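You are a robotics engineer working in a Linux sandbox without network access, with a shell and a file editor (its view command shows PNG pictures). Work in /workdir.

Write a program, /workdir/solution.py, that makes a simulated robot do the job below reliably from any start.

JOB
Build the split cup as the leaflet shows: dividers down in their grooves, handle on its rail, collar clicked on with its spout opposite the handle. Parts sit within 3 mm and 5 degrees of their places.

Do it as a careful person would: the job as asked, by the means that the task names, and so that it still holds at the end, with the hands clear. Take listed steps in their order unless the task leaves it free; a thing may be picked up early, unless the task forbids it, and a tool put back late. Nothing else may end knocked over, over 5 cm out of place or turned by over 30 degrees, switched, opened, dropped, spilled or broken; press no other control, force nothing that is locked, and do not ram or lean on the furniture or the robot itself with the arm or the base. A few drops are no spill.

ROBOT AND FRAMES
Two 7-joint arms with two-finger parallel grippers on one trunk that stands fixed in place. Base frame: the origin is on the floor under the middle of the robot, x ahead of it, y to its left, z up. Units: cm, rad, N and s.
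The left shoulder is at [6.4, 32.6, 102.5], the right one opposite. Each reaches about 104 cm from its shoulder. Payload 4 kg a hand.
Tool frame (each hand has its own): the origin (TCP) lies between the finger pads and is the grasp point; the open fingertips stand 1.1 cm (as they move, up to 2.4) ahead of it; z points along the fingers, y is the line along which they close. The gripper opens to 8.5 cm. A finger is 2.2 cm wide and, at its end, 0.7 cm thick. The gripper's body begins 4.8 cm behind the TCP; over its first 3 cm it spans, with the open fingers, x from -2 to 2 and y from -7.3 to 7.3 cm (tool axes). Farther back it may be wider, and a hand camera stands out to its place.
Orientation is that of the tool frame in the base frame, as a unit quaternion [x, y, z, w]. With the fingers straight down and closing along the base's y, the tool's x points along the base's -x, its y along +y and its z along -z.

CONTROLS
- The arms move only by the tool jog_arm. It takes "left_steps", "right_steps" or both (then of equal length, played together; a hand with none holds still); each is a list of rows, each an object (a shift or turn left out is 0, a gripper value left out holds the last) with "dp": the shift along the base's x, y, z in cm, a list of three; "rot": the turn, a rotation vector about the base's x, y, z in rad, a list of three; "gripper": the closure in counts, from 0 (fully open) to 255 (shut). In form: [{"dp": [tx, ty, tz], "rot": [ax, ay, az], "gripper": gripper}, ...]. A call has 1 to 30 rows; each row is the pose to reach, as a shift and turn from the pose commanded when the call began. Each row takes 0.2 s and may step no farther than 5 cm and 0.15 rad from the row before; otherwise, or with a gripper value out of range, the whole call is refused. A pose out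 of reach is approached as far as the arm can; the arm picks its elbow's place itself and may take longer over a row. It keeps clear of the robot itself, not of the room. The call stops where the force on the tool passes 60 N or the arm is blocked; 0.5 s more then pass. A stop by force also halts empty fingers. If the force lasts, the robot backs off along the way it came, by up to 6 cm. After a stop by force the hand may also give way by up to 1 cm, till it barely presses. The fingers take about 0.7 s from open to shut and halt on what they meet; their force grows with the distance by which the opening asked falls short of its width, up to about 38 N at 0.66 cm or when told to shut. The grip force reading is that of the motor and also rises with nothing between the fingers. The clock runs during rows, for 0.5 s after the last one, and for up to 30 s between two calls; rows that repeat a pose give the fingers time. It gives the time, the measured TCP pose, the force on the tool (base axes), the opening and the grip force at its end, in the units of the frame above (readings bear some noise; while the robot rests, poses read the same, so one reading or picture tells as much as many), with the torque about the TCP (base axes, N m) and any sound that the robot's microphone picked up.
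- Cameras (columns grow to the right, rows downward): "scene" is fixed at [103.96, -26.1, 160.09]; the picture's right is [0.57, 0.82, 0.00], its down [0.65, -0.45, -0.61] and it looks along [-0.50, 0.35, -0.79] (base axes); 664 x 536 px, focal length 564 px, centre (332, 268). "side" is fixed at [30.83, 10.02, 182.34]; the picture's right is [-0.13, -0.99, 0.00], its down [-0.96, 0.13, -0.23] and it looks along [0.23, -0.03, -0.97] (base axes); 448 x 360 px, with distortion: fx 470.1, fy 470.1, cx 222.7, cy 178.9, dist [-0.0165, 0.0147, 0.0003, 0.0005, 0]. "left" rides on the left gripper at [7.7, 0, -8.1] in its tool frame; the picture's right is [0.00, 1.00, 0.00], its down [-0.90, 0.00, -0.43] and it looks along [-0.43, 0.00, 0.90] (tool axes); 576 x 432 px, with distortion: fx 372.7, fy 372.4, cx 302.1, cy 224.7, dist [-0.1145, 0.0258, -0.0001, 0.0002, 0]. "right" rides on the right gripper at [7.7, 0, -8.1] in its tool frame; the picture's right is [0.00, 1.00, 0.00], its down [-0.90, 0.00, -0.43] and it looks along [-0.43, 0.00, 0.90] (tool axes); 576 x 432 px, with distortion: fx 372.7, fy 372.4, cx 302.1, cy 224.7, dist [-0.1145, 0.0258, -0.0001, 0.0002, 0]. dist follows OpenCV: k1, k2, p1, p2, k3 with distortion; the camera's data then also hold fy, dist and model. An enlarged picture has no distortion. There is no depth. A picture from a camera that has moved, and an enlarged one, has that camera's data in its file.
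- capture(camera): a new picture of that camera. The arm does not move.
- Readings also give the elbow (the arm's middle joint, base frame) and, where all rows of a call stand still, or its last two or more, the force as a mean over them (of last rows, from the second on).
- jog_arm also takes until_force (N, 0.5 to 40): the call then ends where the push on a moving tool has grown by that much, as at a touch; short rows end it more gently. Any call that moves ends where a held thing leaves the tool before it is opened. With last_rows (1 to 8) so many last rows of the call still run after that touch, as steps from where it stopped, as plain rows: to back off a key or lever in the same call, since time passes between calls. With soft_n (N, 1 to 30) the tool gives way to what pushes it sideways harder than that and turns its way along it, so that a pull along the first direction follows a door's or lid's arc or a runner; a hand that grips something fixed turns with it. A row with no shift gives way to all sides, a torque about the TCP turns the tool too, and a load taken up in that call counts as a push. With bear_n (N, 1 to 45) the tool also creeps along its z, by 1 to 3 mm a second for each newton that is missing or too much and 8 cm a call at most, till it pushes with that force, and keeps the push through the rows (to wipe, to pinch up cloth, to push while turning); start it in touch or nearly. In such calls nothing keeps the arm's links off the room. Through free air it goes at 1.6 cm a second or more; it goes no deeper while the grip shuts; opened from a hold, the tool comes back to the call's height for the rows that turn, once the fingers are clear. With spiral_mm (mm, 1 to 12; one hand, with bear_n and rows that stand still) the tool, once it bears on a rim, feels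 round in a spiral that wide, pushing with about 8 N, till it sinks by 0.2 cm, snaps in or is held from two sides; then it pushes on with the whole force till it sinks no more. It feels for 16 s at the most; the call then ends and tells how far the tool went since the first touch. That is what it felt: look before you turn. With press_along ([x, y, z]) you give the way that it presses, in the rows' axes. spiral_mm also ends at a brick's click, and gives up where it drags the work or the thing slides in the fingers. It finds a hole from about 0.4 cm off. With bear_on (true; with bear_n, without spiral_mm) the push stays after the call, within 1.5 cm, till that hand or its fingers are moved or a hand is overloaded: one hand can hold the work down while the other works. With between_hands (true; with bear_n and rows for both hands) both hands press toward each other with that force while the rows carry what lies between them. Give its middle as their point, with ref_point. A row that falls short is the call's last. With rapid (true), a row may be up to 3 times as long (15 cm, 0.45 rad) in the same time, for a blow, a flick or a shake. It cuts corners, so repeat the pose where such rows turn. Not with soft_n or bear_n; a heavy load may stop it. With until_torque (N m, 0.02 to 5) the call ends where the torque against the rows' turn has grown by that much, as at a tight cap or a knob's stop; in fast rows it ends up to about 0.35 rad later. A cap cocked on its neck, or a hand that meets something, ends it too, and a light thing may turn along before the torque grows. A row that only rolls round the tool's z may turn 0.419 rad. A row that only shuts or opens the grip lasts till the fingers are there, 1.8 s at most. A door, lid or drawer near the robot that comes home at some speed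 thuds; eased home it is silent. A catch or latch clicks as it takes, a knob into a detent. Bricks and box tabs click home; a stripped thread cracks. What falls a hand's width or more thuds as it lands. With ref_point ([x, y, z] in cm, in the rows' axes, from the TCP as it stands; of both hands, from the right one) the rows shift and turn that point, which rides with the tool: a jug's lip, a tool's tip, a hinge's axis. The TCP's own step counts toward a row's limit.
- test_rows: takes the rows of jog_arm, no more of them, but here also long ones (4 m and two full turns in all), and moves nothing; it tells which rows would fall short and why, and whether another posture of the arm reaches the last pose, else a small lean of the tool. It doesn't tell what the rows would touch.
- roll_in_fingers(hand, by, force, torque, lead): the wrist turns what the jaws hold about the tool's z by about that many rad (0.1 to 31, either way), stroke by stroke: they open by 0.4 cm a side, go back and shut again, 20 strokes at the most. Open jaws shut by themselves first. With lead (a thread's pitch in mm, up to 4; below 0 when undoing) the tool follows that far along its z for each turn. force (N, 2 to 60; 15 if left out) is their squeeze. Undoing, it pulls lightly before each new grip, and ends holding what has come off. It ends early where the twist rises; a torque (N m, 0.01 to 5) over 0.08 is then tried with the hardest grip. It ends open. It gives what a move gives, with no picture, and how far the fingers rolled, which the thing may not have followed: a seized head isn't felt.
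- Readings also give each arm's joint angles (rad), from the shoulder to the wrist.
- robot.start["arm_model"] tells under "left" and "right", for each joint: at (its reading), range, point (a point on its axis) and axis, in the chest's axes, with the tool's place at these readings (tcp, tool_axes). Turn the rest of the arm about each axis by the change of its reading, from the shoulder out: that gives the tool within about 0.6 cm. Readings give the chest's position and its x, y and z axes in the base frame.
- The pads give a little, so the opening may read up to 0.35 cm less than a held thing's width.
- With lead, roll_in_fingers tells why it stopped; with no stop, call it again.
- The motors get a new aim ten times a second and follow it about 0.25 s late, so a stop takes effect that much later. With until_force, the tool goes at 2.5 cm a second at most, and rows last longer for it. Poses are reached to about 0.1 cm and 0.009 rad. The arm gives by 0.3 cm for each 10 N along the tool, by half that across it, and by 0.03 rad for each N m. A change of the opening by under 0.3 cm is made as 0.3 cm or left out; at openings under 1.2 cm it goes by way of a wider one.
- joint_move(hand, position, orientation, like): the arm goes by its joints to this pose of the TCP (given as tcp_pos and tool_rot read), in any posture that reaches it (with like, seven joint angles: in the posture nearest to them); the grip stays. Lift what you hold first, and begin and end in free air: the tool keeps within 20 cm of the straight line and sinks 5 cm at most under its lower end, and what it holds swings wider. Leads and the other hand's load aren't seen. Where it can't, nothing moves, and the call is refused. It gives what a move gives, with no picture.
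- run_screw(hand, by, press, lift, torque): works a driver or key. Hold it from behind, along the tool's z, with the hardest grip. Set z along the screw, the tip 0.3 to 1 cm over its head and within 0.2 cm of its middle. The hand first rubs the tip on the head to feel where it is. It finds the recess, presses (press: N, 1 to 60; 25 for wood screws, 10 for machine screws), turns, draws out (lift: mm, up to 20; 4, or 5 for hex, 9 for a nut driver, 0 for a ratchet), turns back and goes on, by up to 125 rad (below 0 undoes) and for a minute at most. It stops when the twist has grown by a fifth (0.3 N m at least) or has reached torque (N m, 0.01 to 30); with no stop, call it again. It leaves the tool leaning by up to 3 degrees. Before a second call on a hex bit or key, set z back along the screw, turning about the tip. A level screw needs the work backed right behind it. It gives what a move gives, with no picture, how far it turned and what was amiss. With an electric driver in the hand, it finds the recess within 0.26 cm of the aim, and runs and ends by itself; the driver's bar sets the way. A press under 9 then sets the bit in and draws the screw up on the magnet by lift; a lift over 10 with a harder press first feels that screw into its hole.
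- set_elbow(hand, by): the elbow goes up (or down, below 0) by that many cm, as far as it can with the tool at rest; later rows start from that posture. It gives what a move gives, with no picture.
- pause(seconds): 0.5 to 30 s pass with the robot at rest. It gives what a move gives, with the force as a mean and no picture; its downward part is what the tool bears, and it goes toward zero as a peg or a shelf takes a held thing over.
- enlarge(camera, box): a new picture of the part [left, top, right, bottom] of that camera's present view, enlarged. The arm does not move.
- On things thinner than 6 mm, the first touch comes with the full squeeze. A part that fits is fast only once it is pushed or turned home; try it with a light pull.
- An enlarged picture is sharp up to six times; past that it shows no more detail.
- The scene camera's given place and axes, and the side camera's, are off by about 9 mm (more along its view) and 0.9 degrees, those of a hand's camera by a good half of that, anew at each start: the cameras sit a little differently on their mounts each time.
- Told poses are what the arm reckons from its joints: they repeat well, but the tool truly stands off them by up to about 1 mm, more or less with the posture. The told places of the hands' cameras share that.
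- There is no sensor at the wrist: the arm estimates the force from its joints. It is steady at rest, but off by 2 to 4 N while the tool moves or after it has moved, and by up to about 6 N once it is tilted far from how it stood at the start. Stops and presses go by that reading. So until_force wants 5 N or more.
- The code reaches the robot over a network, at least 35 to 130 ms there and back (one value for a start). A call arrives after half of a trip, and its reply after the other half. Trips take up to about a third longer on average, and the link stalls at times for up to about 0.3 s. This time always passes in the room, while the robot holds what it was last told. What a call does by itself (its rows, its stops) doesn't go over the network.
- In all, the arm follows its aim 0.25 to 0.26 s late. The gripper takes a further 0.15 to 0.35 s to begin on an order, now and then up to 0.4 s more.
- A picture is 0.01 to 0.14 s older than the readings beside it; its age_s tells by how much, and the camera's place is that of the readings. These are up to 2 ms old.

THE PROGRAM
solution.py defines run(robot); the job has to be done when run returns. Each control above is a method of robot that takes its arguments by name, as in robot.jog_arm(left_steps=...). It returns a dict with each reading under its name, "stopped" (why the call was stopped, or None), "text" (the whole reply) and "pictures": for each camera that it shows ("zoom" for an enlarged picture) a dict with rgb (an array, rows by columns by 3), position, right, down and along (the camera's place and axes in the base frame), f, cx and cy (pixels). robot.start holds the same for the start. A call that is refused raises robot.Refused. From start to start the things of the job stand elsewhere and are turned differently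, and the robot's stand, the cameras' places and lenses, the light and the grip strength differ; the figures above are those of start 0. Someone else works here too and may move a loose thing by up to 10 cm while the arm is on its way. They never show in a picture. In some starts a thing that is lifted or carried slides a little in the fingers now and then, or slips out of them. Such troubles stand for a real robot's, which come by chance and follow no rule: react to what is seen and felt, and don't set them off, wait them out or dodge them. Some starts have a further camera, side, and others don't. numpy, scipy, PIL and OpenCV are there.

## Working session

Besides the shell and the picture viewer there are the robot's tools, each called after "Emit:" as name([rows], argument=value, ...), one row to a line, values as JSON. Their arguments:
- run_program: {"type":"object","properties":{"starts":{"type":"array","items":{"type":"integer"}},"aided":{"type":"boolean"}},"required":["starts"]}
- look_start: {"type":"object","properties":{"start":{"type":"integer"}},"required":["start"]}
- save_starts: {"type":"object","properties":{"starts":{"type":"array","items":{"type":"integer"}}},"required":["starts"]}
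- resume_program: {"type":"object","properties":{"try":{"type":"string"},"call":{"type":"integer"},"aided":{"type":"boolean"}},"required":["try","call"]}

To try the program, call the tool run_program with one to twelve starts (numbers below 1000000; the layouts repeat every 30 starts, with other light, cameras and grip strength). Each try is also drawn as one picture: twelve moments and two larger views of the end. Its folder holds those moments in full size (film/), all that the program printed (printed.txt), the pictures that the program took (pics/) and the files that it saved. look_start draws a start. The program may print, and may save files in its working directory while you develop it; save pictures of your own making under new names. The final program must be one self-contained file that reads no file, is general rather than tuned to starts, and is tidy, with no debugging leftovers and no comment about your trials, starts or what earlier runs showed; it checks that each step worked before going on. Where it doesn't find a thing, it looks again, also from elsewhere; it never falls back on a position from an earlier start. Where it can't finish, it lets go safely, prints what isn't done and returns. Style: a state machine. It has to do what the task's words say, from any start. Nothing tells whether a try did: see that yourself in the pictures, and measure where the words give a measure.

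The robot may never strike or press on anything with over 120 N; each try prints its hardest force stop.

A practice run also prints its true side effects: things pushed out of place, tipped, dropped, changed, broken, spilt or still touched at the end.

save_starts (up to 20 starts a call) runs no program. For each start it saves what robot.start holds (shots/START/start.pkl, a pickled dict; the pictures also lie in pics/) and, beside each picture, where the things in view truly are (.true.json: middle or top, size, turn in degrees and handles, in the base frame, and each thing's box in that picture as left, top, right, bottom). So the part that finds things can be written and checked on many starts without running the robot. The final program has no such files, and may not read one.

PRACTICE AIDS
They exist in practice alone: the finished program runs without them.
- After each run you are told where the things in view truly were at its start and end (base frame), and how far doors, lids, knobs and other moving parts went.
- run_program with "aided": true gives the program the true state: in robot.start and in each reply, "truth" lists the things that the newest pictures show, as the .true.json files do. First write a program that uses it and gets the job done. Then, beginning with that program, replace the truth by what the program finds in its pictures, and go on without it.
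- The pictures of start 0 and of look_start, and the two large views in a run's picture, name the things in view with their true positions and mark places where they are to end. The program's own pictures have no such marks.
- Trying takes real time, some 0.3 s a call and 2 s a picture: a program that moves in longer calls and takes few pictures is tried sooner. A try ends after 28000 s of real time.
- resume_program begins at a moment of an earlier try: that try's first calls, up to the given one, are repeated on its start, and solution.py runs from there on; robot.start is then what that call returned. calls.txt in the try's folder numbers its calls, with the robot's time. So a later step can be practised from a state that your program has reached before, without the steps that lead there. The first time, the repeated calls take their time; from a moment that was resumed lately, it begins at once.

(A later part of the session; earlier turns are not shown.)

```bash
cd /workdir && cat src/f_arm.py src/g_things.py
```

```text
# ---------------------------------------------------------------- the arms

UPPER_ARM, FOREARM, WRIST_TO_TCP = 42.08, 31.44, 30.95
REACH, MOST_BEND, MOST_ROLL = 72.8, 1.95, 2.85
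OPEN, SHUT = 8.52, 0.0


class Setback(Exception):
    """A step did not work out; the state machine looks again and tries anew."""


class Link:
    """The robot and its latest readings."""

    def __init__(self, robot):
        self.robot = robot
        self.readings = robot.start

    def call(self, control, **arguments):
        try:
            reply = getattr(self.robot, control)(**arguments)
        except self.robot.Refused as refusal:
            raise Setback(f"{control} was refused: {refusal}") from refusal
        if "t" in reply:
            self.readings = reply
        return reply


class Arm:
    def __init__(self, link, name):
        self.link, self.name = link, name
        start = link.robot.start
        self.side = 1 if name == "left" else -1
        self.shoulder = np.add(start["chest position"], start["arm_model"][name]["point"][1])
        self.mount = Mount()
        self.lens = start["pictures"][name]
        self.tool_to_camera = inverse(self.frame) @ View(self.lens, self.mount).told
        self.aim = self.frame  # the pose last commanded
        self.load = self.in_hand = self.hold_gap = None

    def reading(self, key):
        return np.array(self.link.readings[f"{self.name}_{key}"], float)

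    @property
    def frame(self):
        return pose(self.reading("tcp_pos"), Rotation.from_quat(self.reading("tool_rot")).as_rotvec())

    @property
    def gap(self):
        return float(self.reading("finger_gap"))

    def bearing(self, point):
        return heading_of(point - self.shoulder)

    def limbs(self, frame):
        """Elbow, at its highest, and wrist at a tool pose."""
        wrist = apply(frame, (0, 0, -WRIST_TO_TCP))
        stretch, line = np.linalg.norm(wrist - self.shoulder), unit(wrist - self.shoulder)
        along = min((UPPER_ARM ** 2 - FOREARM ** 2 + stretch ** 2) / (2 * stretch), UPPER_ARM - 0.01)
        across = unit(UP - line * line[2]) * math.sqrt(UPPER_ARM ** 2 - along ** 2)
        return self.shoulder + line * along + across, wrist

    def limb_spheres(self, elbow, wrist):
        points = np.vstack([np.linspace(self.shoulder, elbow, 7), np.linspace(elbow, wrist, 7)])
        return np.c_[points, np.full(len(points), 6.0)]

    def posture(self, frame):
        """Wrist's distance from the shoulder, its bend and its roll (0 in mid-range) at a pose."""
        elbow, wrist = self.limbs(frame)
        forearm = unit(wrist - elbow) @ frame[:3, :3]
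        return np.linalg.norm(wrist - self.shoulder), math.acos(forearm[2]), -heading_of(forearm)

    def strain(self, frame):
        """0 for an easy pose, rising to 1 at the arm's limits and beyond 1 past them."""
        stretch, bend, roll = self.posture(frame)
        return max(0.0, 1 + (stretch - REACH) / 4, 1 + (28 - stretch) / 4, 1 + (0.1 - bend) / 0.25,
                   1 + (bend - MOST_BEND) / 0.25, 1 + (abs(roll) - MOST_ROLL) / 0.4)

    def within_reach(self, frame):
        """The pose, drawn level toward the shoulder as far as the arm needs."""
        while self.posture(frame)[0] > REACH - 0.3:
            frame = pose(-0.5 * toward(self.bearing(apply(frame, (0, 0, -WRIST_TO_TCP))))) @ frame
        return frame

    def legs(self, waypoints, pace=4.0):
        """The poses of each leg of a route, the hand twisting the way round that the wrist allows."""
        legs, start, roll = [], self.aim, self.side * self.reading("joint angles")[6]
        roll += wrap(self.posture(start)[2] - roll)
        for target in waypoints:
            ways = []
            for turns in (0, 1, -1):
                poses = straight(start, target, pace, turns)
                rolls = np.unwrap([self.posture(frame)[2] for frame in [start] + poses])
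                ways.append((poses, roll + rolls[-1] - rolls[0]))
            poses, roll = min(ways, key=lambda way: max(abs(way[1]), math.pi))
            legs.append(poses)
            start = target
        return legs

    def rows(self, poses):
        rows, last = [], np.zeros(3)
        for frame in poses:
            turn = rotvec(frame @ inverse(self.aim))
            last = min((turn + 2 * math.pi * k * unit(turn) for k in (0, -1, 1)),
                       key=lambda same: np.linalg.norm(same - last))
            rows.append({"dp": (frame[:3, 3] - self.aim[:3, 3]).tolist(), "rot": last.tolist()})
        return {f"{self.name}_steps": rows}

    def can_follow(self, legs):
        poses = [frame for leg in legs for frame in leg[::-5][::-1]]
        return "every row is in reach" in self.link.call("test_rows", **self.rows(poses[-30:]))["text"]

    def follow(self, poses, **options):
        """Runs the poses as rows. Returns whether the arm was stopped on the way."""
        for first in range(0, len(poses), 20):
            chunk = poses[first:first + 20]
            reply = self.link.call("jog_arm", **self.rows(chunk), **options)
            distance, angle = apart(self.frame, chunk[-1])
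            cut_short = reply["stopped"] or "out of reach" in reply["text"]
            adrift = not options and (distance > 0.17 or angle > 0.014)
            self.aim = self.frame if cut_short or adrift else chunk[-1]
            self.check_load()
            if cut_short:
                return bool(reply["stopped"])
        return False

    def check_load(self):
        if self.load:
            self.load.frame = self.frame @ self.in_hand
            if self.gap < 0.4 * self.hold_gap:
                lost, self.load = self.load, None
                raise Setback(f"the {lost.name} has slipped out of the fingers")

    def go(self, poses):
        """Runs the poses through free air and makes sure that the tool is at the last one."""
        target = poses[-1]
        stopped = self.follow(poses)
        if not stopped and self.aim is not target and apart(self.frame, target)[0] < 1.5:
            stopped = self.follow(straight(self.aim, target, 1.0))
        distance, angle = apart(self.frame, target)
        if stopped or distance > 0.5 or angle > 0.04:
            raise Setback(f"the {self.name} arm did not get to {target[:3, 3].round()}")

    def move(self, target, pace=4.0):
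        self.go(straight(self.aim, target, pace))

    def feel(self, target, force, pace=0.5):
        """Moves until the push has grown by `force`. Returns whether it met something."""
        return self.follow(straight(self.aim, target, pace), until_force=force)

    def raise_elbow(self):
        sag = self.limbs(self.frame)[0][2] - self.reading("elbow")[2]
        if sag > 3:
            self.link.call("set_elbow", hand=self.name, by=float(sag))

    def unfold(self):
        position, orientation = [40, 24 * self.side, 110], [0, 1, 0, 0]
        self.link.call("joint_move", hand=self.name, position=position, orientation=orientation,
                       like=[0.2 * self.side, 0.3, -0.2, 1.4, 0.1, 1.45, 2.6])
        self.aim = tool_down(position, 0)

    def grip(self, gap):
        counts = round(np.interp(gap, (0, 0.56, 1.85, 5.24, OPEN), (255, 240, 200, 100, 0)))
        self.link.call("jog_arm", **{f"{self.name}_steps": [{"gripper": counts}] * 3})

    def box_round(self, points):
        """The part of the camera's view, in its pixels, that holds these points."""
        local = apply(inverse(self.frame @ self.tool_to_camera @ self.mount.error), points)
        flat = np.clip(local[:, :2] / np.maximum(local[:, 2:], 1.0), -1, 1)
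        squared = (flat ** 2).sum(1, keepdims=True)
        k1, k2 = self.lens.get("dist", (0, 0))[:2]
        pixels = self.lens["f"] * flat * (1 + k1 * squared + k2 * squared ** 2)
        pixels += (self.lens["cx"], self.lens["cy"])
        full = np.array(self.lens["rgb"].shape[1::-1], float)
        low, high = np.clip(pixels.min(0), 0, full), np.clip(pixels.max(0), 0, full)
        size = full * np.clip(((high - low) / full).max(), 1 / 6, 1)
        corner = np.clip((low + high - size) / 2, 0, full - size)
        return [int(v) for v in (*corner, *(corner + size))]

    def picture(self, points=None):
        """An enlarged picture of these points, or of the whole view."""
        height, width = self.lens["rgb"].shape[:2]
        box = [0, 0, width, height] if points is None else self.box_round(points)
        return self.link.call("enlarge", camera=self.name, box=box)["pictures"]["zoom"]


# ---------------------------------------------------------------- the things of the job

@dataclass
class Grasp:
    """A tool pose in a thing's frame; `held` is that pose once the fingers have squared it."""

    frame: np.ndarray
    held: np.ndarray
    width: float
    opening: float
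    cost: float


def grasps_at(point, closing, approach, width, opening, depth, pitches, leans=(0,), cost=0.0):
    """Grasps whose fingertips go `depth` past the point, pitched about the closing line."""
    result = []
    for flip, pitch, lean in itertools.product((1, -1), pitches, leans):
        y, z = flip * np.array(closing, float), np.array(approach, float)
        pad = pose(point, rotvec(np.c_[np.cross(y, z), y, z]))
        tool = spin(y=rad(pitch)) @ shift(z=depth - fingertip(width))
        result.append(Grasp(pad @ spin(x=rad(lean)) @ tool, pad @ tool, width, opening,
                            cost + (pitch / 20) ** 2 + (lean / 4) ** 2))
    return result


@dataclass(eq=False)
class Thing:
    name: str
    tint: str
    shape: Shape
    grasps: list
    seat: np.ndarray = None  # its place in the cup's frame
    entry: float = 0.0  # how far above its seat it first meets the cup
    standoff: float = 0.0  # how far it keeps off the cup's wall on the way there
    twins: tuple = (np.eye(4),)  # the turns that leave it looking the same
    lies: tuple = (np.eye(4),)  # the ways in which it can rest, standing first
    presses: list = None  # tool poses, as grasps, that push it home
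    frame: np.ndarray = None  # where it was last seen
    seated: bool = False

    def __post_init__(self):
        corners = self.shape.corners()
        self.model = [Edges(self.shape)]
        self.middle = (corners.min(0) + corners.max(0)) / 2
        self.box = np.array(list(itertools.product(*zip(corners.min(0), corners.max(0)))))
        self.outline = self.shape.points[::max(1, len(self.shape.points) // 60)]

    @property
    def centre(self):
        return apply(self.frame, self.middle)

    def resting(self, turned, z):
        """The pose, turned like this, that is centred on the origin and rests at height z."""
        x, y, _ = apply(turned, self.middle)
        return shift(-x, -y, z - apply(turned, self.shape.corners())[:, 2].min()) @ turned

    def turn_between(self, a, b):
        return min(np.linalg.norm(rotvec(inverse(a) @ b @ twin)) for twin in self.twins)


def make_cup():
    grasps = []
    for angle in (90, 75, 105, -90, -75, -105):
        out = toward(rad(angle))
        grasps += grasps_at(out * 4.25 + UP * (CUP_HEIGHT - 1), out, -UP, 0.4, 1.5, 1.3,
                            (0, 12, -12, 24, -24), cost=abs(abs(angle) - 90) / 30)
    return Thing("cup", "white", cup_shape(), grasps)


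def make_divider(colour, side):
    top = UP * DIVIDER_HEIGHT
    grasps = grasps_at(top - UP * 0.9, (0, 1, 0), -UP, 2 * DIVIDER_HALF, 2.0, 0.9,
                       (0, 10, -10, 20, -20, 28, -28), (0, 3, -3))
    presses = grasps_at(top, (1, 0, 0), -UP, SHUT, SHUT, 0, (0,))
    presses += grasps_at(top, (0, 1, 0), -UP, SHUT, SHUT, 0, (0,), cost=1)
    return Thing(f"{colour} divider", colour, divider_shape(colour), grasps,
                 seat=shift(y=side * GROOVES[colour], z=CUP_FLOOR), entry=CUP_HEIGHT - CUP_FLOOR,
                 twins=(np.eye(4), spin(z=math.pi)), lies=(np.eye(4), spin(x=math.pi / 2)),
                 presses=presses)


def make_handle():
    grasps = grasps_at((2.3, 0, 3.9), (0, 1, 0), -UP, 1.6, 3.4, 1.3,
                       (0, 10, -10, 20, -20, 30, -30), (0, 5, -5, 10, -10))
    grasps += grasps_at((1.65, 0, 3.8), (1, 0, 0), -UP, 4.2, 6.0, 1.0, (0, 15, -15, 30, -30), cost=1)
    for side, slant in itertools.product((1, -1), (25, 35, 45, 55, 65)):
        approach = np.array([0, -side * math.sin(rad(slant)), -math.cos(rad(slant))])
        grasps += grasps_at((1.65, 0, 3.0) - approach * 0.9, (1, 0, 0), approach, 4.2, 5.6, 0.6, (0,),
                            cost=2 + abs(slant - 45) / 20)
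    over = shift(z=HANDLE_HEIGHT) @ spin(x=math.pi)
    presses = grasps_at((0.55, 0, HANDLE_HEIGHT), (1, 0, 0), -UP, SHUT, SHUT, 0, (0,), (0, 8, -8))
    return Thing("handle", "purple", handle_shape(), grasps, seat=shift(RAIL_X, 0, RAIL_FOOT),
                 entry=RAIL_TOP - RAIL_FOOT, standoff=0.3, twins=(np.eye(4), over),
                 lies=(np.eye(4), spin(x=math.pi / 2)), presses=presses)


def make_collar():
    grasps, presses = [], []
    for angle in (180, 160, 200, 140, 220, 120, 240, 60, 300):
        out = toward(rad(angle))
        for pitch in (0, 10, -10, 20, -20):
            point = out * 4.24 + UP * (1.85 + 1.1 * math.sin(rad(abs(pitch))))
            grasps += grasps_at(point, out, -UP, 0.45, 1.7, 0.5, (pitch,), cost=abs(angle - 180) / 60)
    for angle in (90, 70, 110):
        presses += grasps_at(UP * COLLAR_HEIGHT, toward(rad(angle)), -UP, 7.9, 7.9, 0, (0, 8, -8),
                             cost=abs(angle - 90) / 20)
    return Thing("collar", "grey", collar_shape(), grasps, entry=COLLAR_SKIRT, presses=presses,
                 seat=shift(z=CUP_HEIGHT - COLLAR_SKIRT) @ spin(z=math.pi))
```

```bash
cd /workdir && cat src/h_bench.py
```

```text
# ---------------------------------------------------------------- the bench: what stands where

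BOARD_THICKNESS, LEAFLET_HEIGHT = 0.9, 29.0
SIGHT = np.array([-math.sin(rad(21)), 0.0, math.cos(rad(21))])


class Bench:
    """The table and all on it, and moves and viewpoints that keep clear of them."""

    def __init__(self, link):
        self.arms = [Arm(link, "left"), Arm(link, "right")]
        self.cup, self.handle, self.collar = make_cup(), make_handle(), make_collar()
        self.dividers = [make_divider(colour, side) for colour in GROOVES for side in (1, -1)]
        self.parts = self.dividers + [self.handle, self.collar]
        self.table = self.edge = self.leaflet = self.grid = self.wood = None
        self.slots = []

    def other(self, arm):
        return self.arms[arm is self.arms[0]]

    def bodies(self, but=()):
        things = [t for t in [self.cup] + self.parts if t.frame is not None and t not in but]
        return [(thing.shape, thing.frame) for thing in things] + self.slots

    def set_cup(self, frame):
        self.cup.frame = frame
        for part in self.parts:
            if part.seated:
                part.frame = frame @ part.seat

    def cup_model(self, *groups):
        """These groups of the cup's edges, each for itself, and the parts that sit on it."""
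        return ([Edges(self.cup.shape, (group,)) for group in groups]
                + [Edges(part.shape, None, part.seat) for part in self.parts if part.seated])

    def floor(self, points):
        """The height of the table, or of a board on it, under each point."""
        if self.wood is None:
            return self.table + BOARD_THICKNESS
        cells = np.round((points[:, :2] - self.grid.low) / self.grid.cell).astype(int)
        cells = np.clip(cells, 0, self.grid.size - 1)
        return self.table + BOARD_THICKNESS * self.wood[cells[:, 0], cells[:, 1]]

    def room(self, points, but=()):
        """How far each point is from the leaflet, what lies behind it, and all things."""
        normal, offset = self.leaflet
        room = np.maximum(points @ normal + offset, points[:, 2] - self.table - LEAFLET_HEIGHT)
        for shape, frame in self.bodies(but):
            local = apply(inverse(frame), points)
            near = np.linalg.norm(local, axis=1) < 24
            if near.any():
                room[near] = np.minimum(room[near], shape.distance(local[near]))
        return room

    def clearance(self, arm, frames, gap=None, but=(), alone=False):
        """The least room round the hand and its load at these poses; alone, the other hand aside."""
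        spheres = hand_spheres(arm.gap if gap is None else gap)
        if arm.load and arm.load not in but:
            outline = apply(arm.in_hand, arm.load.outline)
            spheres = np.vstack([spheres, np.c_[outline, np.zeros(len(outline))]])
        mine = np.concatenate([placed(frame, spheres) for frame in frames])
        points = mine[:, :3]
        room = np.minimum(self.room(points, (arm.load, *but)), points[:, 2] - self.floor(points))
        room = (room - mine[:, 3]).min()
        if not alone:
            other = self.other(arm)
            mine = np.concatenate([mine] + [arm.limb_spheres(*arm.limbs(frame)) for frame in frames])
            theirs = np.concatenate([placed(other.frame, hand_spheres(other.gap)),
                                     other.limb_spheres(other.reading("elbow"), other.limbs(other.frame)[1])])
            gaps = cdist(mine[:, :3], theirs[:, :3]) - mine[:, 3:] - theirs[:, 3]
            room = min(room, gaps.min() - 1.0)
        return room

    def routes(self, arm, target):
        """Lists of waypoints that may lead to the target, the most direct first."""
        def raised(frame, height):
            return arm.within_reach(shift(z=max(0, self.table + height - frame[2, 3])) @ frame)

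        start = arm.aim
        yield [target]
        for height in (20, 26, 32):
            yield [raised(start, height), raised(target, height), target]
        for drawn in (0.8, 0.6):
            between = (start[:3, 3] + target[:3, 3]) / 2
            between = arm.shoulder + (between - arm.shoulder) * drawn
            between[2] = self.table + 30
            turns = [tool_down(between, heading_of(-frame[:3, 0])) for frame in (start, target)]
            yield [raised(start, 26), *turns, raised(target, 26), target]

    def travel(self, arm, target):
        if self.table is None:
            return arm.go(arm.legs([target])[0])
        if max(apart(arm.aim, target)) < 0.01:
            return
        arm.raise_elbow()
        ends = min(self.clearance(arm, [frame]) for frame in (arm.frame, target))
        for route in self.routes(arm, target):
            poses = sum(arm.legs(route, pace=1.5), [])
            legs = arm.legs(route)
            if self.clearance(arm, poses) > min(2.0, ends - 0.2) and arm.can_follow(legs):
                for leg in legs:
                    arm.go(leg)
                return
        raise Setback(f"no clear way for the {arm.name} arm to {target[:3, 3].round()}")

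    def park(self, arm):
        self.travel(arm, tool_down((36, 46 * arm.side, self.table + 32), rad(70) * arm.side))

    def viewpoint(self, arm, points, heading, pitch, distance, but=()):
        """The clear tool pose, nearest to the wish, from which the camera sees the points."""
        other, middle = self.other(arm), points.mean(0)
        bodies = self.bodies(but) + [(hand_shape(other.gap), other.frame)]
        wishes = itertools.product(range(-180, 180, 15), range(-40, 41, 10), (0, 4, 8, 14, -4))
        for turn, tip, farther in sorted(
                wishes, key=lambda w: (w[0] / 35) ** 2 + (w[1] / 18) ** 2 + (w[2] / 7) ** 2):
            frame = tool_down((0, 0, 0), heading + rad(turn), np.clip(pitch + rad(tip), -0.7, 0.9))
            eye = middle - frame[:3, :3] @ SIGHT * (distance + farther)
            frame[:3, 3] = eye - frame[:3, :3] @ arm.tool_to_camera[:3, 3]
            if (arm.strain(frame) < 0.8 and self.clearance(arm, [frame]) > 2.5
                    and in_sight(eye, points, bodies).mean() > 0.7):
                return frame
        raise Setback(f"the {arm.name} camera has no view of {middle.round()}")

    def view(self, arm, points=None):
        """A picture from where the arm is, of these points or of all in its sight."""
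        hands = [(hand_shape(a.gap), a.frame) for a in (arm, self.other(arm))]
        return View(arm.picture(points), arm.mount, hands + self.bodies())

    def block(self, views, bodies):
        """Tells the views which bodies, besides the hands, may hide things."""
        for view in views:
            view.blockers = view.blockers[:2] + bodies

    def look(self, arm, thing, heading, pitch, distance, margin=1.5):
        """Takes the camera to a view of the thing and returns its picture."""
        points = apply(thing.frame, thing.outline)
        self.travel(arm, self.viewpoint(arm, points, heading, pitch, distance, but=(thing,)))
        return self.view(arm, surround(points, margin))

    def level_spots(self, radius, but=(), on_wood=False):
        """Points with this much level top round them, and how far each is from other things."""
        spots = []
        for area, z in ((~self.wood, 0), (self.wood, BOARD_THICKNESS))[:1 + on_wood]:
            inner = ndimage.distance_transform_edt(np.pad(area, 1))[1:-1, 1:-1] * self.grid.cell
            keep = (inner > radius)[::2, ::2]
            spots.append(np.c_[self.grid.x[::2, ::2][keep], self.grid.y[::2, ::2][keep],
                               np.full(keep.sum(), self.table + z)])
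        spots = np.vstack(spots)
        return spots, self.room(spots + UP * 2, but)


def placed(frame, spheres):
    return np.c_[apply(frame, spheres[:, :3]), spheres[:, 3]]


def surround(points, margin):
    return np.concatenate([points + margin * step for step in np.r_[np.eye(3), -np.eye(3)]])
```

```bash
cd /workdir && cat src/i_job.py
```

```text
# ---------------------------------------------------------------- the job

SURVEY_POSES = ((45, 0, 114, 0), (56, 14, 112, 0), (50, 30, 114, 15))  # x, y outward, z, heading
CUP_VIEWS = ((30, 25, 34), (70, 5, 28), (115, 15, 25), (170, -25, 22), (220, 0, 23),
             (270, 10, 21), (315, 28, 28))  # heading from the bearing, pitch, distance
RAIL_HEADING = rad(-115)
BACK_OFF, ABOVE, HOVER = 4.0, 3.0, 0.5
TOUCH = 7.0
HELD_SPREAD = (0.6, 0.05, 0.6, 0.015, 0.2, 0.015)
SLID = (0.5, 0.5, 0.08, 1e-4, 1e-4, 1e-4)
NUDGED = (0.15, 0.15, 0.08, 1e-4, 1e-4, 0.02)
LOOSE = (0.2, 0.2, 0.2, 0.02, 0.02, 0.02)
FIXED = (0.01, 0.01, 0.01, 1e-4, 1e-4, 1e-4)
SEATED_SPREAD = (0.2, 0.2, 0.5, 0.05, 0.05, 0.05)
MOST_SETBACKS = 3


@dataclass
class Plan:
    """Which arm takes a thing by which grasp, and to which pose."""

    arm: Arm
    grasp: Grasp
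    goal: np.ndarray
    cost: float
    twin: np.ndarray = None  # how the thing is turned in its seat; None if it is only set down


class Job:
    """The state machine: each state is a method that returns the next one."""

    def __init__(self, robot):
        self.link = Link(robot)
        self.bench = Bench(self.link)
        self.cup = self.bench.cup
        self.overview = []
        self.calibrated = []
        self.thing = self.plan = None
        self.views = []
        self.pushes = self.surveys = 0

    def run(self):
        state, setbacks = self.unfold, 0
        while state:
            note("STATE", state.__name__, self.thing and self.thing.name, "t", self.link.readings["t"])
            try:
                state = state()
            except Setback as setback:
                setbacks += 1
                print(f"setback in {state.__name__}: {setback}")
                state = self.recover if setbacks < MOST_SETBACKS else self.give_up
                if setbacks > MOST_SETBACKS:
                    return

    # ---- getting to know the bench

    def unfold(self):
        for arm in self.bench.arms:
            arm.unfold()
        return self.survey

    def survey(self):
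        """Takes wide pictures from high up and finds the leaflet, the cup and the parts."""
        bench, views = self.bench, []
        aside = np.array([2, -3, 1]) * (self.surveys % 3)
        self.surveys += 1
        for arm in [arm for arm in bench.arms if not arm.load]:
            arm.grip(OPEN)
            for *place, heading in SURVEY_POSES:
                place = (place + aside) * (1, arm.side, 1)
                bench.travel(arm, tool_down(place, rad(heading) * arm.side, rad(13)))
                views.append(bench.view(arm))
        self.overview = views
        bench.leaflet = bench.leaflet or find_leaflet(
            [(a, b) for a, b in itertools.pairwise(views) if a.mount is b.mount])
        if bench.leaflet is None:
            raise Setback("the leaflet was not found")
        heights = [bench.table + CUP_HEIGHT] if self.calibrated else range(77, 93)
        score, rim = find_rim(views, Grid((35, -50), (self.leaflet_foot(74), 50), 0.2), heights)
        note("rim", score, rim, bench.leaflet)
        if score < 0.2:
            raise Setback("the cup was not found")
        turn = 0 if self.cup.frame is None else heading_of(self.cup.frame[:3, 0])
        bench.set_cup(pose(rim - UP * CUP_HEIGHT, (0, 0, turn)))
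        bench.table = self.cup.frame[2, 3]
        if len(views) > len(SURVEY_POSES):
            self.map_bench()
        return self.measure_cup

    def leaflet_foot(self, z):
        normal, offset = self.bench.leaflet
        return -(offset + normal[2] * z) / normal[0]

    def map_bench(self):
        """Finds the table's edge, the boards and, roughly, the loose parts in the overview."""
        bench, views = self.bench, self.overview
        foot = self.leaflet_foot(bench.table)
        bench.edge = find_table_edge(views, Grid((foot - 35, -25), (foot - 12, 35), 0.4), bench.table)
        grid = bench.grid = Grid((bench.edge, -60), (foot, 60), 0.5)
        masks = [tint_mask(view, "wood").astype(np.float32) for view in views]
        wood = grid.blend(views, masks, bench.table + BOARD_THICKNESS, doubt=0.1) > 0.35
        bench.wood = fill_boards(wood)
        for tint in dict.fromkeys(part.tint for part in bench.parts):
            loose = [part for part in bench.parts if part.tint == tint and not part.seated]
            allowed, frames = np.hypot(grid.x - self.cup.frame[0, 3], grid.y - self.cup.frame[1, 3]) > 5, []
            for part in loose:
                rests = [part.resting(way, bench.table + 0.6) for way in part.lies]
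                score, frame = search(part.shape, tint, rests, views, grid, allowed)[0]
                x, y, _ = apply(frame, part.middle)
                allowed = allowed & (np.hypot(grid.x - x, grid.y - y) > 5)
                frames += [frame] * (score > 0.42)
                note("coarse", part.name, round(score, 2), desc(frame), off(part, frame))
            for part, frame in itertools.zip_longest(loose, sorted(frames, key=lambda f: f[0, 3])):
                part.frame = frame
        note("table", bench.table, "edge", bench.edge, "foot", foot)

    def measure_cup(self):
        """Measures the cup from close by and, the first time for a hand, how its camera sits."""
        bench, cup = self.bench, self.cup
        arm = min((arm for arm in bench.arms if not arm.load),
                  key=lambda a: (cup.seated and a in self.calibrated, np.linalg.norm(cup.centre - a.shoulder)))
        mount = None if arm in self.calibrated else arm.mount
        self.make_way(arm)
        views, frame, rim = [], cup.frame, [Edges(cup.shape, (RIM,))]
        for heading, pitch, distance in CUP_VIEWS if mount else CUP_VIEWS[:3]:
            heading = arm.bearing(cup.centre) + arm.side * rad(heading)
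            views.append(bench.look(arm, cup, heading, rad(pitch), distance))
            views[-1].blockers = views[-1].blockers[:2]
            frame, _ = fit(rim, views, frame, UNTURNED, (1.8, 1, 0.6, 0.4, 0.2), mount=mount)
            agreement = fit(rim, views[-1:], frame, SLID, (0.2, 0.1))[1]
            note("view", round(agreement, 2), desc(frame), mdesc(arm.mount.error))
            if agreement < 0.5:
                if mount:
                    mount.error = np.eye(4)
                raise Setback("the cup is not where it was")
            bench.set_cup(frame)
        bench.block(views, [(cup.shape, frame)])
        bench.set_cup(best_turn(bench.cup_model(RIBS, RAIL), frame, views))
        bench.block(views, bench.bodies())
        frame, agreement = fit(bench.cup_model(RIM, RIBS), views, cup.frame, UPRIGHT, (0.2, 0.15, 0.1), mount=mount)
        note("mount", arm.name, mdesc(arm.mount.error), round(agreement, 2), desc(frame), off(cup, frame))
        bench.set_cup(frame)
        bench.table = frame[2, 3]
        self.calibrated += [arm] * bool(mount)
        if mount and len(self.calibrated) == 1:
            self.map_bench()
        return self.choose

    # ---- deciding what comes next

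    def choose(self):
        bench = self.bench
        if any(arm.load for arm in bench.arms):
            return self.set_down if self.plan.twin is None else self.align
        if not self.cup.seated:
            self.thing = self.cup
            return self.plan_cup
        if len(self.calibrated) < 2:
            return self.measure_cup
        self.thing = next((part for part in bench.parts if not part.seated), None)
        self.pushes = 0
        return self.locate if self.thing else self.finish

    def plan_cup(self):
        """Picks a bare spot that both arms reach well, with the rail toward the robot."""
        bench = self.bench
        spots, room = bench.level_spots(6.5, but=(self.cup,))
        if len(spots) == 0:
            raise Setback("there is no free spot for the cup")
        reach = np.max([np.linalg.norm(spots - arm.shoulder, axis=1) for arm in bench.arms], 0)
        goal = pose(spots[np.argmin(reach + 2 * np.maximum(0, 12 - room))], (0, 0, RAIL_HEADING))
        self.plan = self.best_plan(self.cup, self.calibrated, [(goal, None)], rise=1.5)
        if self.plan is None:
            raise Setback("the cup is out of reach")
        self.views = []
        return self.pick

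    def locate(self):
        """Measures the part from close by and plans how to take it."""
        bench, part = self.bench, self.thing
        if part.frame is None:
            raise Setback(f"the {part.name} was not found")
        arm = min(bench.arms, key=lambda a: np.linalg.norm(part.centre - a.shoulder))
        self.make_way(arm)
        bearing = arm.bearing(part.centre)
        self.views = [bench.look(arm, part, bearing + arm.side * rad(turn), rad(pitch), 26, margin=3)
                      for turn, pitch in ((25, 22), (85, 8))]
        part.frame = self.measure_loose(part, self.views)
        seats = [(self.cup.frame @ part.seat @ twin, twin) for twin in part.twins]
        self.plan = (self.best_plan(part, bench.arms, seats, part.entry + ABOVE)
                     or self.plan_restaging(part, seats))
        return self.pick

    def make_way(self, arm):
        self.bench.park(self.bench.other(arm))

    def measure_loose(self, part, views):
        bench, centre = self.bench, part.centre
        rests = [part.resting(way, bench.table + z) for way in part.lies for z in (0, 0.45, 0.9)]
        guesses = []
        for _, frame in search(part.shape, part.tint, rests, views, Grid(centre - 3, centre + 3, 0.2)):
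            if len(guesses) < 4 and all(part.turn_between(frame, g) > rad(35) for g in guesses):
                guesses.append(frame)
        if part is bench.collar:
            ring, _ = fit([Edges(part.shape, (RING,))], views, guesses[0], TILTED, (1.0, 0.7, 0.4, 0.2))
            guesses = [best_turn([Edges(part.shape, (SPOUT,))], ring, views, blur=2.5)]
        fits = [fit(part.model, views, guess, FREE, (0.6, 0.4, 0.2, 0.1)) for guess in guesses]
        frame, agreement = max(fits, key=lambda result: result[1])
        note("loose", part.name, [round(f[1], 2) for f in fits], desc(frame), off(part, frame))
        if agreement < 0.55:
            raise Setback(f"the {part.name} is not where it was")
        return max((frame @ twin for twin in part.twins), key=lambda twin: twin[2, 2])

    def effort(self, arm, thing, frames, opening):
        """How awkward these tool poses are; infinite if one is out of reach or not clear."""
        strain = max(arm.strain(frame) for frame in frames)
        if strain > 1:
            return math.inf
        room = self.bench.clearance(arm, frames, opening, but=(thing,), alone=True)
        return 4 * strain ** 2 + max(0, 0.6 - room) if room > 0.05 else math.inf

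    def lift_height(self, thing, frame):
        """How far the thing has to rise to come free of a slot or the cup."""
        if thing is self.cup:
            return 1.5
        local = apply(inverse(self.cup.frame) @ frame, thing.outline)
        on_cup = np.hypot(local[:, 0], local[:, 1]).min() < RAIL_X
        return max(2.9, on_cup * (CUP_HEIGHT + 1 - local[:, 2].min()))

    def best_plan(self, thing, arms, goals, rise, source=None):
        """The easiest way to take the thing from the source to one of the (pose, twin) goals."""
        source = thing.frame if source is None else source
        lift, plans = shift(z=self.lift_height(thing, source)), []
        for arm, grasp in itertools.product(arms, thing.grasps):
            take = source @ grasp.frame
            ends = [(goal, twin, [goal @ grasp.held, shift(z=rise) @ goal @ grasp.held])
                    for goal, twin in goals]
            ends = [end for end in ends if end[2][0][2, 2] < -0.3 and max(map(arm.strain, end[2])) <= 1]
            if take[2, 2] > -0.3 or not ends:
                continue
            cost = grasp.cost + self.effort(
                arm, thing, [take, take @ shift(z=-BACK_OFF), lift @ take], grasp.opening)
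            if cost < min([plan.cost for plan in plans], default=math.inf):
                plans += [Plan(arm, grasp, goal, cost + self.effort(arm, thing, poses, grasp.width), twin)
                          for goal, twin, poses in ends]
        plan = min(plans, key=lambda plan: plan.cost, default=None)
        return plan if plan and plan.cost < math.inf else None

    def plan_restaging(self, part, seats):
        """A plan to stand the part on a free spot from which it can be taken to its seat."""
        bench = self.bench
        spots, room = bench.level_spots(np.ptp(part.box[:, 0]) / 2 + 2, but=(part,), on_wood=True)
        reach = np.max([np.linalg.norm(spots - arm.shoulder, axis=1) for arm in bench.arms], 0)
        worth = reach + 0.5 * np.linalg.norm(spots - part.centre, axis=1) + 3 * np.maximum(0, 11 - room)
        for x, y, z in spots[np.argsort(worth)][:60:12]:
            goals = [shift(x, y) @ part.resting(spin(z=rad(turn)), z) for turn in range(0, 360, 30)]
            goals = [(goal, None) for goal in goals
                     if self.best_plan(part, bench.arms, seats, part.entry + ABOVE, goal)]
            frames = [part.frame @ twin for twin in part.twins]
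            plans = [(self.best_plan(part, bench.arms, goals, ABOVE, frame), frame) for frame in frames]
            plans = [(plan, frame) for plan, frame in plans if plan]
            if plans:
                plan, part.frame = min(plans, key=lambda entry: entry[0].cost)
                return plan
        raise Setback(f"the {part.name} cannot be taken as it lies")

    # ---- moving a thing

    def pick(self):
        bench, thing, arm, grasp = self.bench, self.thing, self.plan.arm, self.plan.grasp
        note("plan", arm.name, round(self.plan.cost, 2), "grasp", mdesc(grasp.frame), "goal", desc(self.plan.goal))
        self.make_way(arm)
        arm.grip(grasp.opening)
        bench.travel(arm, thing.frame @ grasp.frame @ shift(z=-BACK_OFF))
        view = bench.view(arm, surround(apply(thing.frame, thing.outline), 1.0))
        model = bench.cup_model(RIM, RIBS) if thing is self.cup else thing.model
        for earlier in self.views:
            earlier.looseness = 3.0
        frame, _ = fit(model, self.views + [view], thing.frame, NUDGED if thing is self.cup else LOOSE, (0.4, 0.2, 0.1))
        agreement = fit(model, [view], frame, FIXED, (0.15,))[1]
        note("before grasp", round(agreement, 2), mdesc(inverse(thing.frame) @ frame), off(thing, frame))
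        if agreement < 0.4:
            raise Setback(f"the {thing.name} has been moved")
        thing.frame, take = frame, frame @ grasp.frame
        arm.move(take @ shift(z=-BACK_OFF))
        if arm.feel(take, TOUCH):
            raise Setback(f"the fingers met something on their way to the {thing.name}")
        arm.grip(SHUT)
        note("gripped", arm.gap, arm.reading("gripper_force"), arm.reading("wrist_force"))
        if not 0.5 * grasp.width < arm.gap < grasp.width + 0.6:
            arm.grip(grasp.opening)
            raise Setback(f"the fingers did not close on the {thing.name}")
        arm.load, arm.in_hand, arm.hold_gap = thing, inverse(grasp.held), arm.gap
        arm.move(shift(z=self.lift_height(thing, frame)) @ arm.aim, pace=0.7)
        note("lifted", arm.gap, arm.reading("wrist_force"))
        return self.set_down if self.plan.twin is None else self.align

    def set_down(self):
        bench, thing, arm = self.bench, self.thing, self.plan.arm
        target = self.plan.goal @ inverse(arm.in_hand)
        bench.travel(arm, shift(z=1.5 if thing is self.cup else ABOVE) @ target)
        met = arm.feel(shift(z=-0.4) @ target, TOUCH - 1, pace=0.25)
        note("set down", met, mdesc(inverse(self.plan.goal) @ thing.frame), arm.gap)
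        self.release(arm, self.plan.grasp.opening)
        thing.frame = self.plan.goal
        if thing is self.cup:
            self.cup.seated = True
        return self.choose

    def release(self, arm, opening):
        arm.load = None
        arm.grip(opening)
        arm.move(arm.within_reach(arm.aim @ shift(z=-BACK_OFF)), pace=1.5)

    def sight_cup(self, arm, part):
        """Measures the cup anew with both cameras; returns their pictures of it and the part."""
        bench, cup = self.bench, self.cup
        points = np.vstack([apply(cup.frame, cup.shape.points[cup.shape.groups == OUTER_RIM]),
                            apply(part.frame, part.outline)])
        views = [bench.view(a, surround(points, 0.8)) for a in (arm, bench.other(arm))]
        views[1].looseness = 3.0
        frame, _ = fit(bench.cup_model(RIM), views, cup.frame, SLID, (0.9, 0.5))
        frame, agreement = fit(bench.cup_model(RIM, RIBS, RAIL), views, frame, NUDGED, (0.25, 0.15, 0.1),
                               register=True)
        note("cup", round(agreement, 2), mdesc(inverse(cup.frame) @ frame), off(cup, frame))
        if agreement < 0.4:
            raise Setback("the cup has been moved")
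        bench.set_cup(frame)
        bench.block(views, bench.bodies())
        return views

    def over_seat(self, height):
        """The pose of the part in work this far above its seat."""
        return self.cup.frame @ shift(z=height) @ self.thing.seat @ self.plan.twin

    def align(self):
        """Holds the part just over its seat while the other hand's camera watches from the side."""
        bench, part, arm = self.bench, self.thing, self.plan.arm
        bench.travel(arm, self.over_seat(part.entry + ABOVE) @ inverse(arm.in_hand))
        self.watch(bench.other(arm), part)
        self.measure_held(arm, part)
        aside = pose(self.cup.frame[:3, 0] * part.standoff)
        arm.move(aside @ self.over_seat(part.entry + ABOVE) @ inverse(arm.in_hand))
        if arm.feel(aside @ self.over_seat(part.entry + HOVER) @ inverse(arm.in_hand), TOUCH):
            raise Setback(f"the {part.name} met something above its seat")
        for _ in range(4):
            self.measure_held(arm, part)
            hover = self.over_seat(part.entry + HOVER)
            distance, angle = apart(hover, part.frame)
            arm.move(hover @ inverse(arm.in_hand), pace=0.5)
            if distance < 0.2 and angle < 0.03:
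                return self.insert
        raise Setback(f"the {part.name} does not come to rest over its seat")

    def measure_held(self, arm, part):
        views, pivot = self.sight_cup(arm, part), inverse(arm.in_hand)
        for turn, spans in ((0, (0.4,)), (0, (1.5, 0.8, 0.4)), (15, (1.5, 0.8, 0.4)), (-15, (1.5, 0.8, 0.4))):
            guess = arm.frame @ spin(y=rad(turn)) @ arm.in_hand
            frame, agreement = fit(part.model, views, guess, HELD_SPREAD, spans + (0.2, 0.1), pivot)
            note("held", round(agreement, 2), "moved", mdesc(inverse(part.frame) @ frame), "to seat", mdesc(inverse(self.over_seat(0)) @ frame), off(part, frame))
            if agreement > 0.6:
                part.frame, arm.in_hand = frame, inverse(arm.frame) @ frame
                return
        raise Setback(f"the {part.name} is not seen in the fingers")

    def watch(self, arm, part):
        bench, cup = self.bench, self.cup
        entry = cup.frame @ shift(z=part.entry) @ part.seat
        points = apply(entry, part.outline[part.outline[:, 2] < 3])
        heading = min((heading_of(k * cup.frame[:3, 1]) for k in (1, -1)), key=abs)
        arm.grip(OPEN)
        bench.travel(arm, bench.viewpoint(arm, points, heading, rad(32), 27, but=(cup, *bench.parts)))

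    def insert(self):
        part, arm = self.thing, self.plan.arm

        def lower(height, force, pace):
            met = arm.feel(self.over_seat(height) @ inverse(arm.in_hand), force, pace)
            note("lower", height, met, mdesc(inverse(self.over_seat(0)) @ part.frame), arm.reading("wrist_force"), arm.reading("wrist_torque"))
            return part.frame[2, 3] - self.over_seat(0)[2, 3]

        if part is self.bench.collar:
            lower(-0.2, TOUCH, 0.15)
        else:
            if lower(part.entry - 1.3, TOUCH, 0.15) > part.entry - 0.9:
                raise Setback(f"the {part.name} did not enter")
            for force in (10, 15):
                if lower(-0.3, force, 0.4) < 0.15:
                    break
        self.release(arm, self.plan.grasp.width + 1.0)
        return self.check

    def check(self):
        part, arm = self.thing, self.plan.arm
        views = self.sight_cup(arm, part)
        fits = [fit(part.model, views, self.over_seat(height), SEATED_SPREAD, (0.4, 0.2, 0.1))
                for height in (0, 0.6, 1.2)]
        part.frame, agreement = max(fits, key=lambda result: result[1])
        miss = inverse(self.over_seat(0)) @ part.frame
        note("check", [round(f[1], 2) for f in fits], mdesc(miss), off(part, part.frame))
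        if agreement < 0.35 or np.hypot(*miss[:2, 3]) > 0.4:
            raise Setback(f"the {part.name} is not in its place")
        if miss[2, 3] > 0.18 or np.linalg.norm(rotvec(miss)) > rad(3) or (
                part is self.bench.collar and not self.pushes):
            return self.press
        part.seated = True
        return self.choose

    def press(self):
        bench, part = self.bench, self.thing
        self.pushes += 1
        if self.pushes > 3:
            raise Setback(f"the {part.name} does not go home")
        seat = self.cup.frame @ part.seat
        rise = shift(z=max(0, part.frame[2, 3] - seat[2, 3]) + 2)
        cost, arm, push = min(
            ((push.cost + self.effort(arm, part, [seat @ push.frame, rise @ seat @ push.frame], push.opening),
              arm, push) for arm in bench.arms for push in part.presses), key=lambda entry: entry[0])
        if cost == math.inf:
            raise Setback(f"the {part.name} cannot be reached to press it home")
        self.make_way(arm)
        arm.grip(push.opening)
        bench.travel(arm, rise @ seat @ push.frame)
        arm.move(shift(z=-1.5) @ rise @ seat @ push.frame)
        arm.feel(shift(z=-1.5) @ seat @ push.frame, 35, pace=0.15)
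        note("pressed", arm.name, mdesc(inverse(seat @ push.frame) @ arm.frame), arm.reading("wrist_force"))
        arm.move(rise @ shift(z=2) @ seat @ push.frame)
        self.plan.arm = arm
        self.watch(bench.other(arm), part)
        return self.check

    # ---- ends

    def recover(self):
        bench = self.bench
        for arm in bench.arms:
            height = bench.table + (24 if arm.load in bench.dividers else 17) - arm.aim[2, 3]
            if height > 0 and arm.load is not self.cup:
                arm.move(arm.within_reach(shift(z=height) @ arm.aim), pace=1.5)
        return self.survey

    def finish(self):
        for arm in self.bench.arms:
            self.bench.park(arm)
        print("the split cup is built")

    def give_up(self):
        print("not done:", ", ".join(part.name for part in self.bench.parts if not part.seated))


def run(robot):
    Job(robot).run()
```

```bash
cd /workdir && cat dev/geo2.py dev/x_geo.py dev/tail.py dev/build.sh dev/dbg.py dev/ed.py; ls runs | tail -20; ls start0 start0/pics shots | head -60
```

```text
import sys; sys.path.insert(0,'/workdir/dev')
from replay import *
from show import show
import dbg,inspect
G=load(); globals().update({k:v for k,v in G.items() if not k.startswith('_') and k not in('print','run')})
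from scipy.optimize import least_squares
def collar(inner=4.145,outer=4.47,skirt=1.11,top=2.52,so=4.95,si=4.58,by=2.67,tx=6.89,ty=.76,lz=2.07,bz=1.11,st=1.11,tz=2.52):
    shape = Shape((1, 0, 0)); gap = (0.62, 2 * math.pi - 0.62)
    shape.tube((si,so), (0, st)); shape.tube((inner, outer), (skirt, top), *gap, 20); shape.tube((inner, outer), (skirt, 1.3), -gap[0], gap[0], 4)
    shape.solid([(inner, y, z) for y in (-2.2, 2.2) for z in (0.95, 1.3)] + [(tx, y, z) for y in (-ty, ty) for z in (lz-.07, lz+.1)])
    for k in (1, -1):
        shape.solid([(4.1, k * y, z) for y in (by-.4, by) for z in (bz, top)] + [(tx, k * y, z) for y in (ty-.16, ty) for z in (lz, tz)])
        shape.line((4.1, k * by, top), (tx, k * ty, tz), 14, group=1)
        shape.line((4.1, k * by, bz), (tx, k * ty, lz), 8, group=1)
    shape.line((tx, -ty, lz), (tx, ty, lz), 5, group=1)
    shape.arc(inner, top, 60, *gap); shape.arc(outer, top, 60, *gap); shape.arc(inner, skirt, 50)
    shape.arc(so, 0, 60, dark_side=-1); shape.arc(si, 0, 60, dark_side=1); shape.arc(so, st, 60,*gap)
    return shape
D=pickle.load(open('/workdir/dev/collar_views.pkl','rb')); S=[]
for run,d in D.items():
    m=Mount(); m.error=d['err']; V=[]
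    for v in d['views']:
        w=View.__new__(View); w.told=v['told']; w.rgb=v['rgb'].astype(np.float32); w.f=v['f']; w.centre=v['centre']; w.mount=m; w.play=np.zeros(6); w.looseness=1; w.layers={}; w.blockers=[(hand_shape(8.52),h) for h in v['hands']]; V.append(w)
    T,a=fit([Edges(collar())],V,d['frame'],FREE,(.6,.4,.2,.1)); print(desc(T),a,d['table']); S.append([V,T])
P={k:v.default for k,v in inspect.signature(collar).parameters.items()}; K=list(P); p=np.array(list(P.values()))
for span in(.25,.2,.15,.12,.1,.08):
    sh=collar(*p); J=np.array([(collar(*(p+np.eye(len(p))[i]*.01)).points-sh.points)/.01 for i in range(len(p))])
    M=[]
    for s,(V,T) in enumerate(S):
        for v in V:
            m=Matches(Edges(sh),T,v,span); M.append((s,m,cdist(m.points,sh.points).argmin(1)))
    def res(x,W=None):
        dp=x[:len(p)]; pts=sh.points+np.tensordot(dp,J,1); out=[dp/.3]; ws=[]
        for k,(s,m,i) in enumerate(M):
            d=x[len(p)+6*s:][:6]; pl=x[len(p)+12+6*k:][:6]; v=m.view
            cam=v.told@v.mount.error@pose(pl[:3],pl[3:])
            miss,w=m.misses(apply(inverse(cam)@S[s][1]@pose(d[:3],d[3:]),pts[i]),max(1.2,.3*span*m.scale)); ws.append(w)
            if W is not None: out+=[np.clip(miss,-30,30)*np.sqrt(W[k]),pl/np.array(TOLD_SPREAD)]
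        return ws if W is None else np.concatenate(out)
    x=np.zeros(len(p)+12+6*len(M))
    for it in range(2):
        W=res(x); x=least_squares(res,x,args=(W,),max_nfev=3,x_scale='jac').x
    p=p+x[:len(p)]
    for s in(0,1): d=x[len(p)+6*s:][:6]; S[s][1]=S[s][1]@pose(d[:3],d[3:])
    print(span,dict(zip(K,p.round(3).tolist())),[desc(s[1]) for s in S])
V,T=S[1]; sh=collar(*p)
show([dbg.overlay(G,V[i],[Edges(sh)],[T]) for i in(2,3,4,5,7,8)],cols=3)


def _choose(self):
    bench = self.bench
    arm = bench.arms[1]
    if arm not in self.calibrated:
        self.cup.seated = True
        return self.measure_cup
    self.geo = {}
    self.make_way(arm)
    for part in (bench.collar, bench.handle):
        b = arm.bearing(part.centre)
        views = [bench.look(arm, part, b + arm.side * rad(turn), rad(pitch), 26, margin=3) for turn, pitch in ((25, 22), (85, 8))]
        part.frame = self.measure_loose(part, views)
        views += [bench.look(arm, part, b + arm.side * rad(turn), rad(pitch), d, margin=0.7) for turn, pitch, d in ((110, 35, 20), (150, -20, 18), (190, 0, 18), (240, 20, 20), (280, -15, 18), (320, 40, 22), (30, 45, 22))]
        self.geo[part.name] = views
Job.choose = _choose


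# ======================= development only =======================
import pickle as _pickle, time as _time, traceback as _tb
np.set_printoptions(suppress=True, precision=2, linewidth=170)
def desc(T): return f"{T[:3,3].round(2)} yaw {math.degrees(heading_of(T[:3,0])):.1f} tilt {math.degrees(angle_between(T[:3,2],UP)):.1f}"
def mdesc(T): return f"t {T[:3,3].round(2)} r {np.degrees(rotvec(T)).round(2)}"
class _Rec:
    def __init__(s, robot):
        s.r = robot; s.Refused = robot.Refused; s.start = robot.start; s.log = []; s.n = 0; s.truth = {}; s.pics = 0
        s.see(robot.start)
    def see(s, r):
        for t in r.get('truth') or []:
            s.truth.setdefault(t['name'], [])
        for n in {t['name'] for t in r.get('truth') or []}: s.truth[n] = [t for t in r['truth'] if t['name'] == n]
    def __getattr__(s, name):
        def f(**kw):
            s.n += 1
            try: r = getattr(s.r, name)(**kw)
            except s.r.Refused as e:
                s.log.append((name, kw, str(e))); raise
            s.see(r)
            s.log.append((name, kw, {**r, 'pictures': {k: {a: b for a, b in v.items() if a != 'rgb'} for k, v in r.get('pictures', {}).items()}}))
            odd = [l for l in r['text'].split('\n') if not l.startswith(('left_', 'right_', 'chest', 't:', 'taken')) and 'joints allow' not in l and 'times; it has' not in l and 'every row is in' not in l and 'changed by as much as was asked' not in l]
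            if odd: note('   !', name, [o[:150] for o in odd])
            return r
        return f
_REC = None
_LINES = []
_ECHO = False
_print = print
def print(*a):
    if not _ECHO: _LINES.append('>> ' + ' '.join(map(str, a)))
    _print(*a)
def note(*a):
    _LINES.append(' '.join(map(str, (f'[{_REC.n}]' if _REC else '', *a))).replace('np.float64', ''))
    if _ECHO: print(_LINES[-1])
def off(thing, frame):
    name = {'cup': 'white split cup', 'teal divider': 'wide teal divider', 'pink divider': 'narrow pink divider', 'handle': 'purple cup handle', 'collar': 'grey spout collar'}[thing.name]
    T = _REC.truth.get(name) if _REC else None
    if not T: return ''
    c = apply(frame, thing.middle); t = min(T, key=lambda t: np.linalg.norm(c - t['centre']))
    dy = (math.degrees(heading_of(frame[:3, 0])) - t.get('yaw', 0) + (0 if thing.name == 'collar' else 180)) % 360 - 180
    if 'div' in thing.name: dy = (dy + 90) % 180 - 90
    return f"<off {(c - t['centre']).round(2)} {dy:.1f} true tilt {t.get('tilt')}>"
_run = run
def run(robot):
    global _REC, _ECHO
    _ECHO = type(robot).__name__ == 'Replay'
    _REC = _Rec(robot); t = _time.process_time()
    try: _run(_REC)
    finally:
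        print('cpu', round(_time.process_time() - t))
        if not _ECHO:
            _pickle.dump((robot.start, _REC.log), open('rec.pkl', 'wb')); open('notes.txt', 'w').write('\n'.join(_LINES) + '\n')
#!/bin/bash
# dev/build.sh [extra files]: development build with recorder
cd /workdir; cat src/[a-z]_*.py "$@" dev/tail.py > solution.py; python3 -m py_compile solution.py && rm -rf __pycache__
"""python3 dev/dbg.py RUN CALL: replays up to CALL, and hooks fit() to keep its arguments."""
import sys; sys.path.insert(0,'/workdir/dev')
from replay import *
from show import show
import cv2,io,contextlib,copy
def hook(run,stop=None,quiet=True):
    G=load(); fits=[]; f0=G['fit']
    def fit(shape,views,guess,*a,**k):
        pre=[(v.told.copy(),v.mount.error.copy()) for v in views]
        r=f0(shape,views,guess,*a,**k)
        fits.append(dict(n=G['_REC'].n,shape=shape,views=list(views),guess=guess,a=a,k=k,frame=r[0],ag=r[1],pre=pre,post=[v.camera.copy() for v in views])); return r
    G['fit']=fit; R=Replay(run,stop); J=G['Job']; i0=J.__init__
    def init(s,robot): i0(s,robot); G['job']=s
    J.__init__=init
    buf=io.StringIO()
    try:
        with contextlib.redirect_stdout(buf) if quiet else contextlib.nullcontext(): G['run'](R)
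    except End as e: print(e)
    G['fit']=f0; G['out']=buf.getvalue()
    return G,fits
def overlay(G,view,shape,frames,cam=None,groups=None):
    im=view.rgb.astype(np.uint8).copy(); told=view.told
    if cam is not None: view.told=cam@np.linalg.inv(view.mount.error)
    for frame,col in zip(frames,((0,255,0),(255,0,0),(0,0,255))):
      for e in shape:
        p,n,i=G['visible_edges'](e,frame,view)
        for q in view.project(G['apply'](frame,p)): cv2.circle(im,(int(round(q[0]*16)),int(round(q[1]*16))),20,col,-1,cv2.LINE_AA,4)
    view.told=told
    return im
def draw(G,fits,cols=3,scale=1.0):
    ims=[];lab=[]
    for f in fits:
        for v,c in zip(f['views'],f['post']): ims.append(overlay(G,v,f['shape'],[f['frame']],c)); lab.append(f"{f['n']} {f['ag']:.2f}")
    show(ims,cols=cols,scale=scale,labels=lab)
if __name__=='__main__':
    ns=[int(x) for x in sys.argv[2].split(',')]
    G,fits=hook(sys.argv[1],max(ns))
    draw(G,[[f for f in fits if f['n']==n][-1] for n in ns],cols=int(sys.argv[3]) if len(sys.argv)>3 else 3,scale=float(sys.argv[4]) if len(sys.argv)>4 else 1.0)
def sub(p,old,new,cnt=1):
    p='/workdir/src/'+p if '/' not in p else p
    s=open(p).read(); assert s.count(old)>=1,(p,old); open(p,'w').write(s.replace(old,new) if cnt==0 else s.replace(old,new,cnt))
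def between(p,a,b,new):
    p='/workdir/src/'+p if '/' not in p else p
    s=open(p).read(); i=s.index(a); j=s.index(b,i) if b else len(s); open(p,'w').write(s[:i]+new+s[j:])
010_start72
010_start76
010_start78
010_start79
010_start81
010_start82
010_start84
010_start87
010_start89
011_start30
012_start30
013_start30
014_start30
015_start30
016_start30
017_start30
018_start30
019_start30
020_start13
020_start2
shots:
0
1
10
11
12
13
14
15
16
17
18
19
2
20
21
22
23
24
25
26
27
28
29
3
4
5
6
7
8
9

start0:
pics

start0/pics:
000_left.json
000_left.png
000_right.json
000_right.png
000_scene.json
000_scene.png
000_side.json
000_side.png
```

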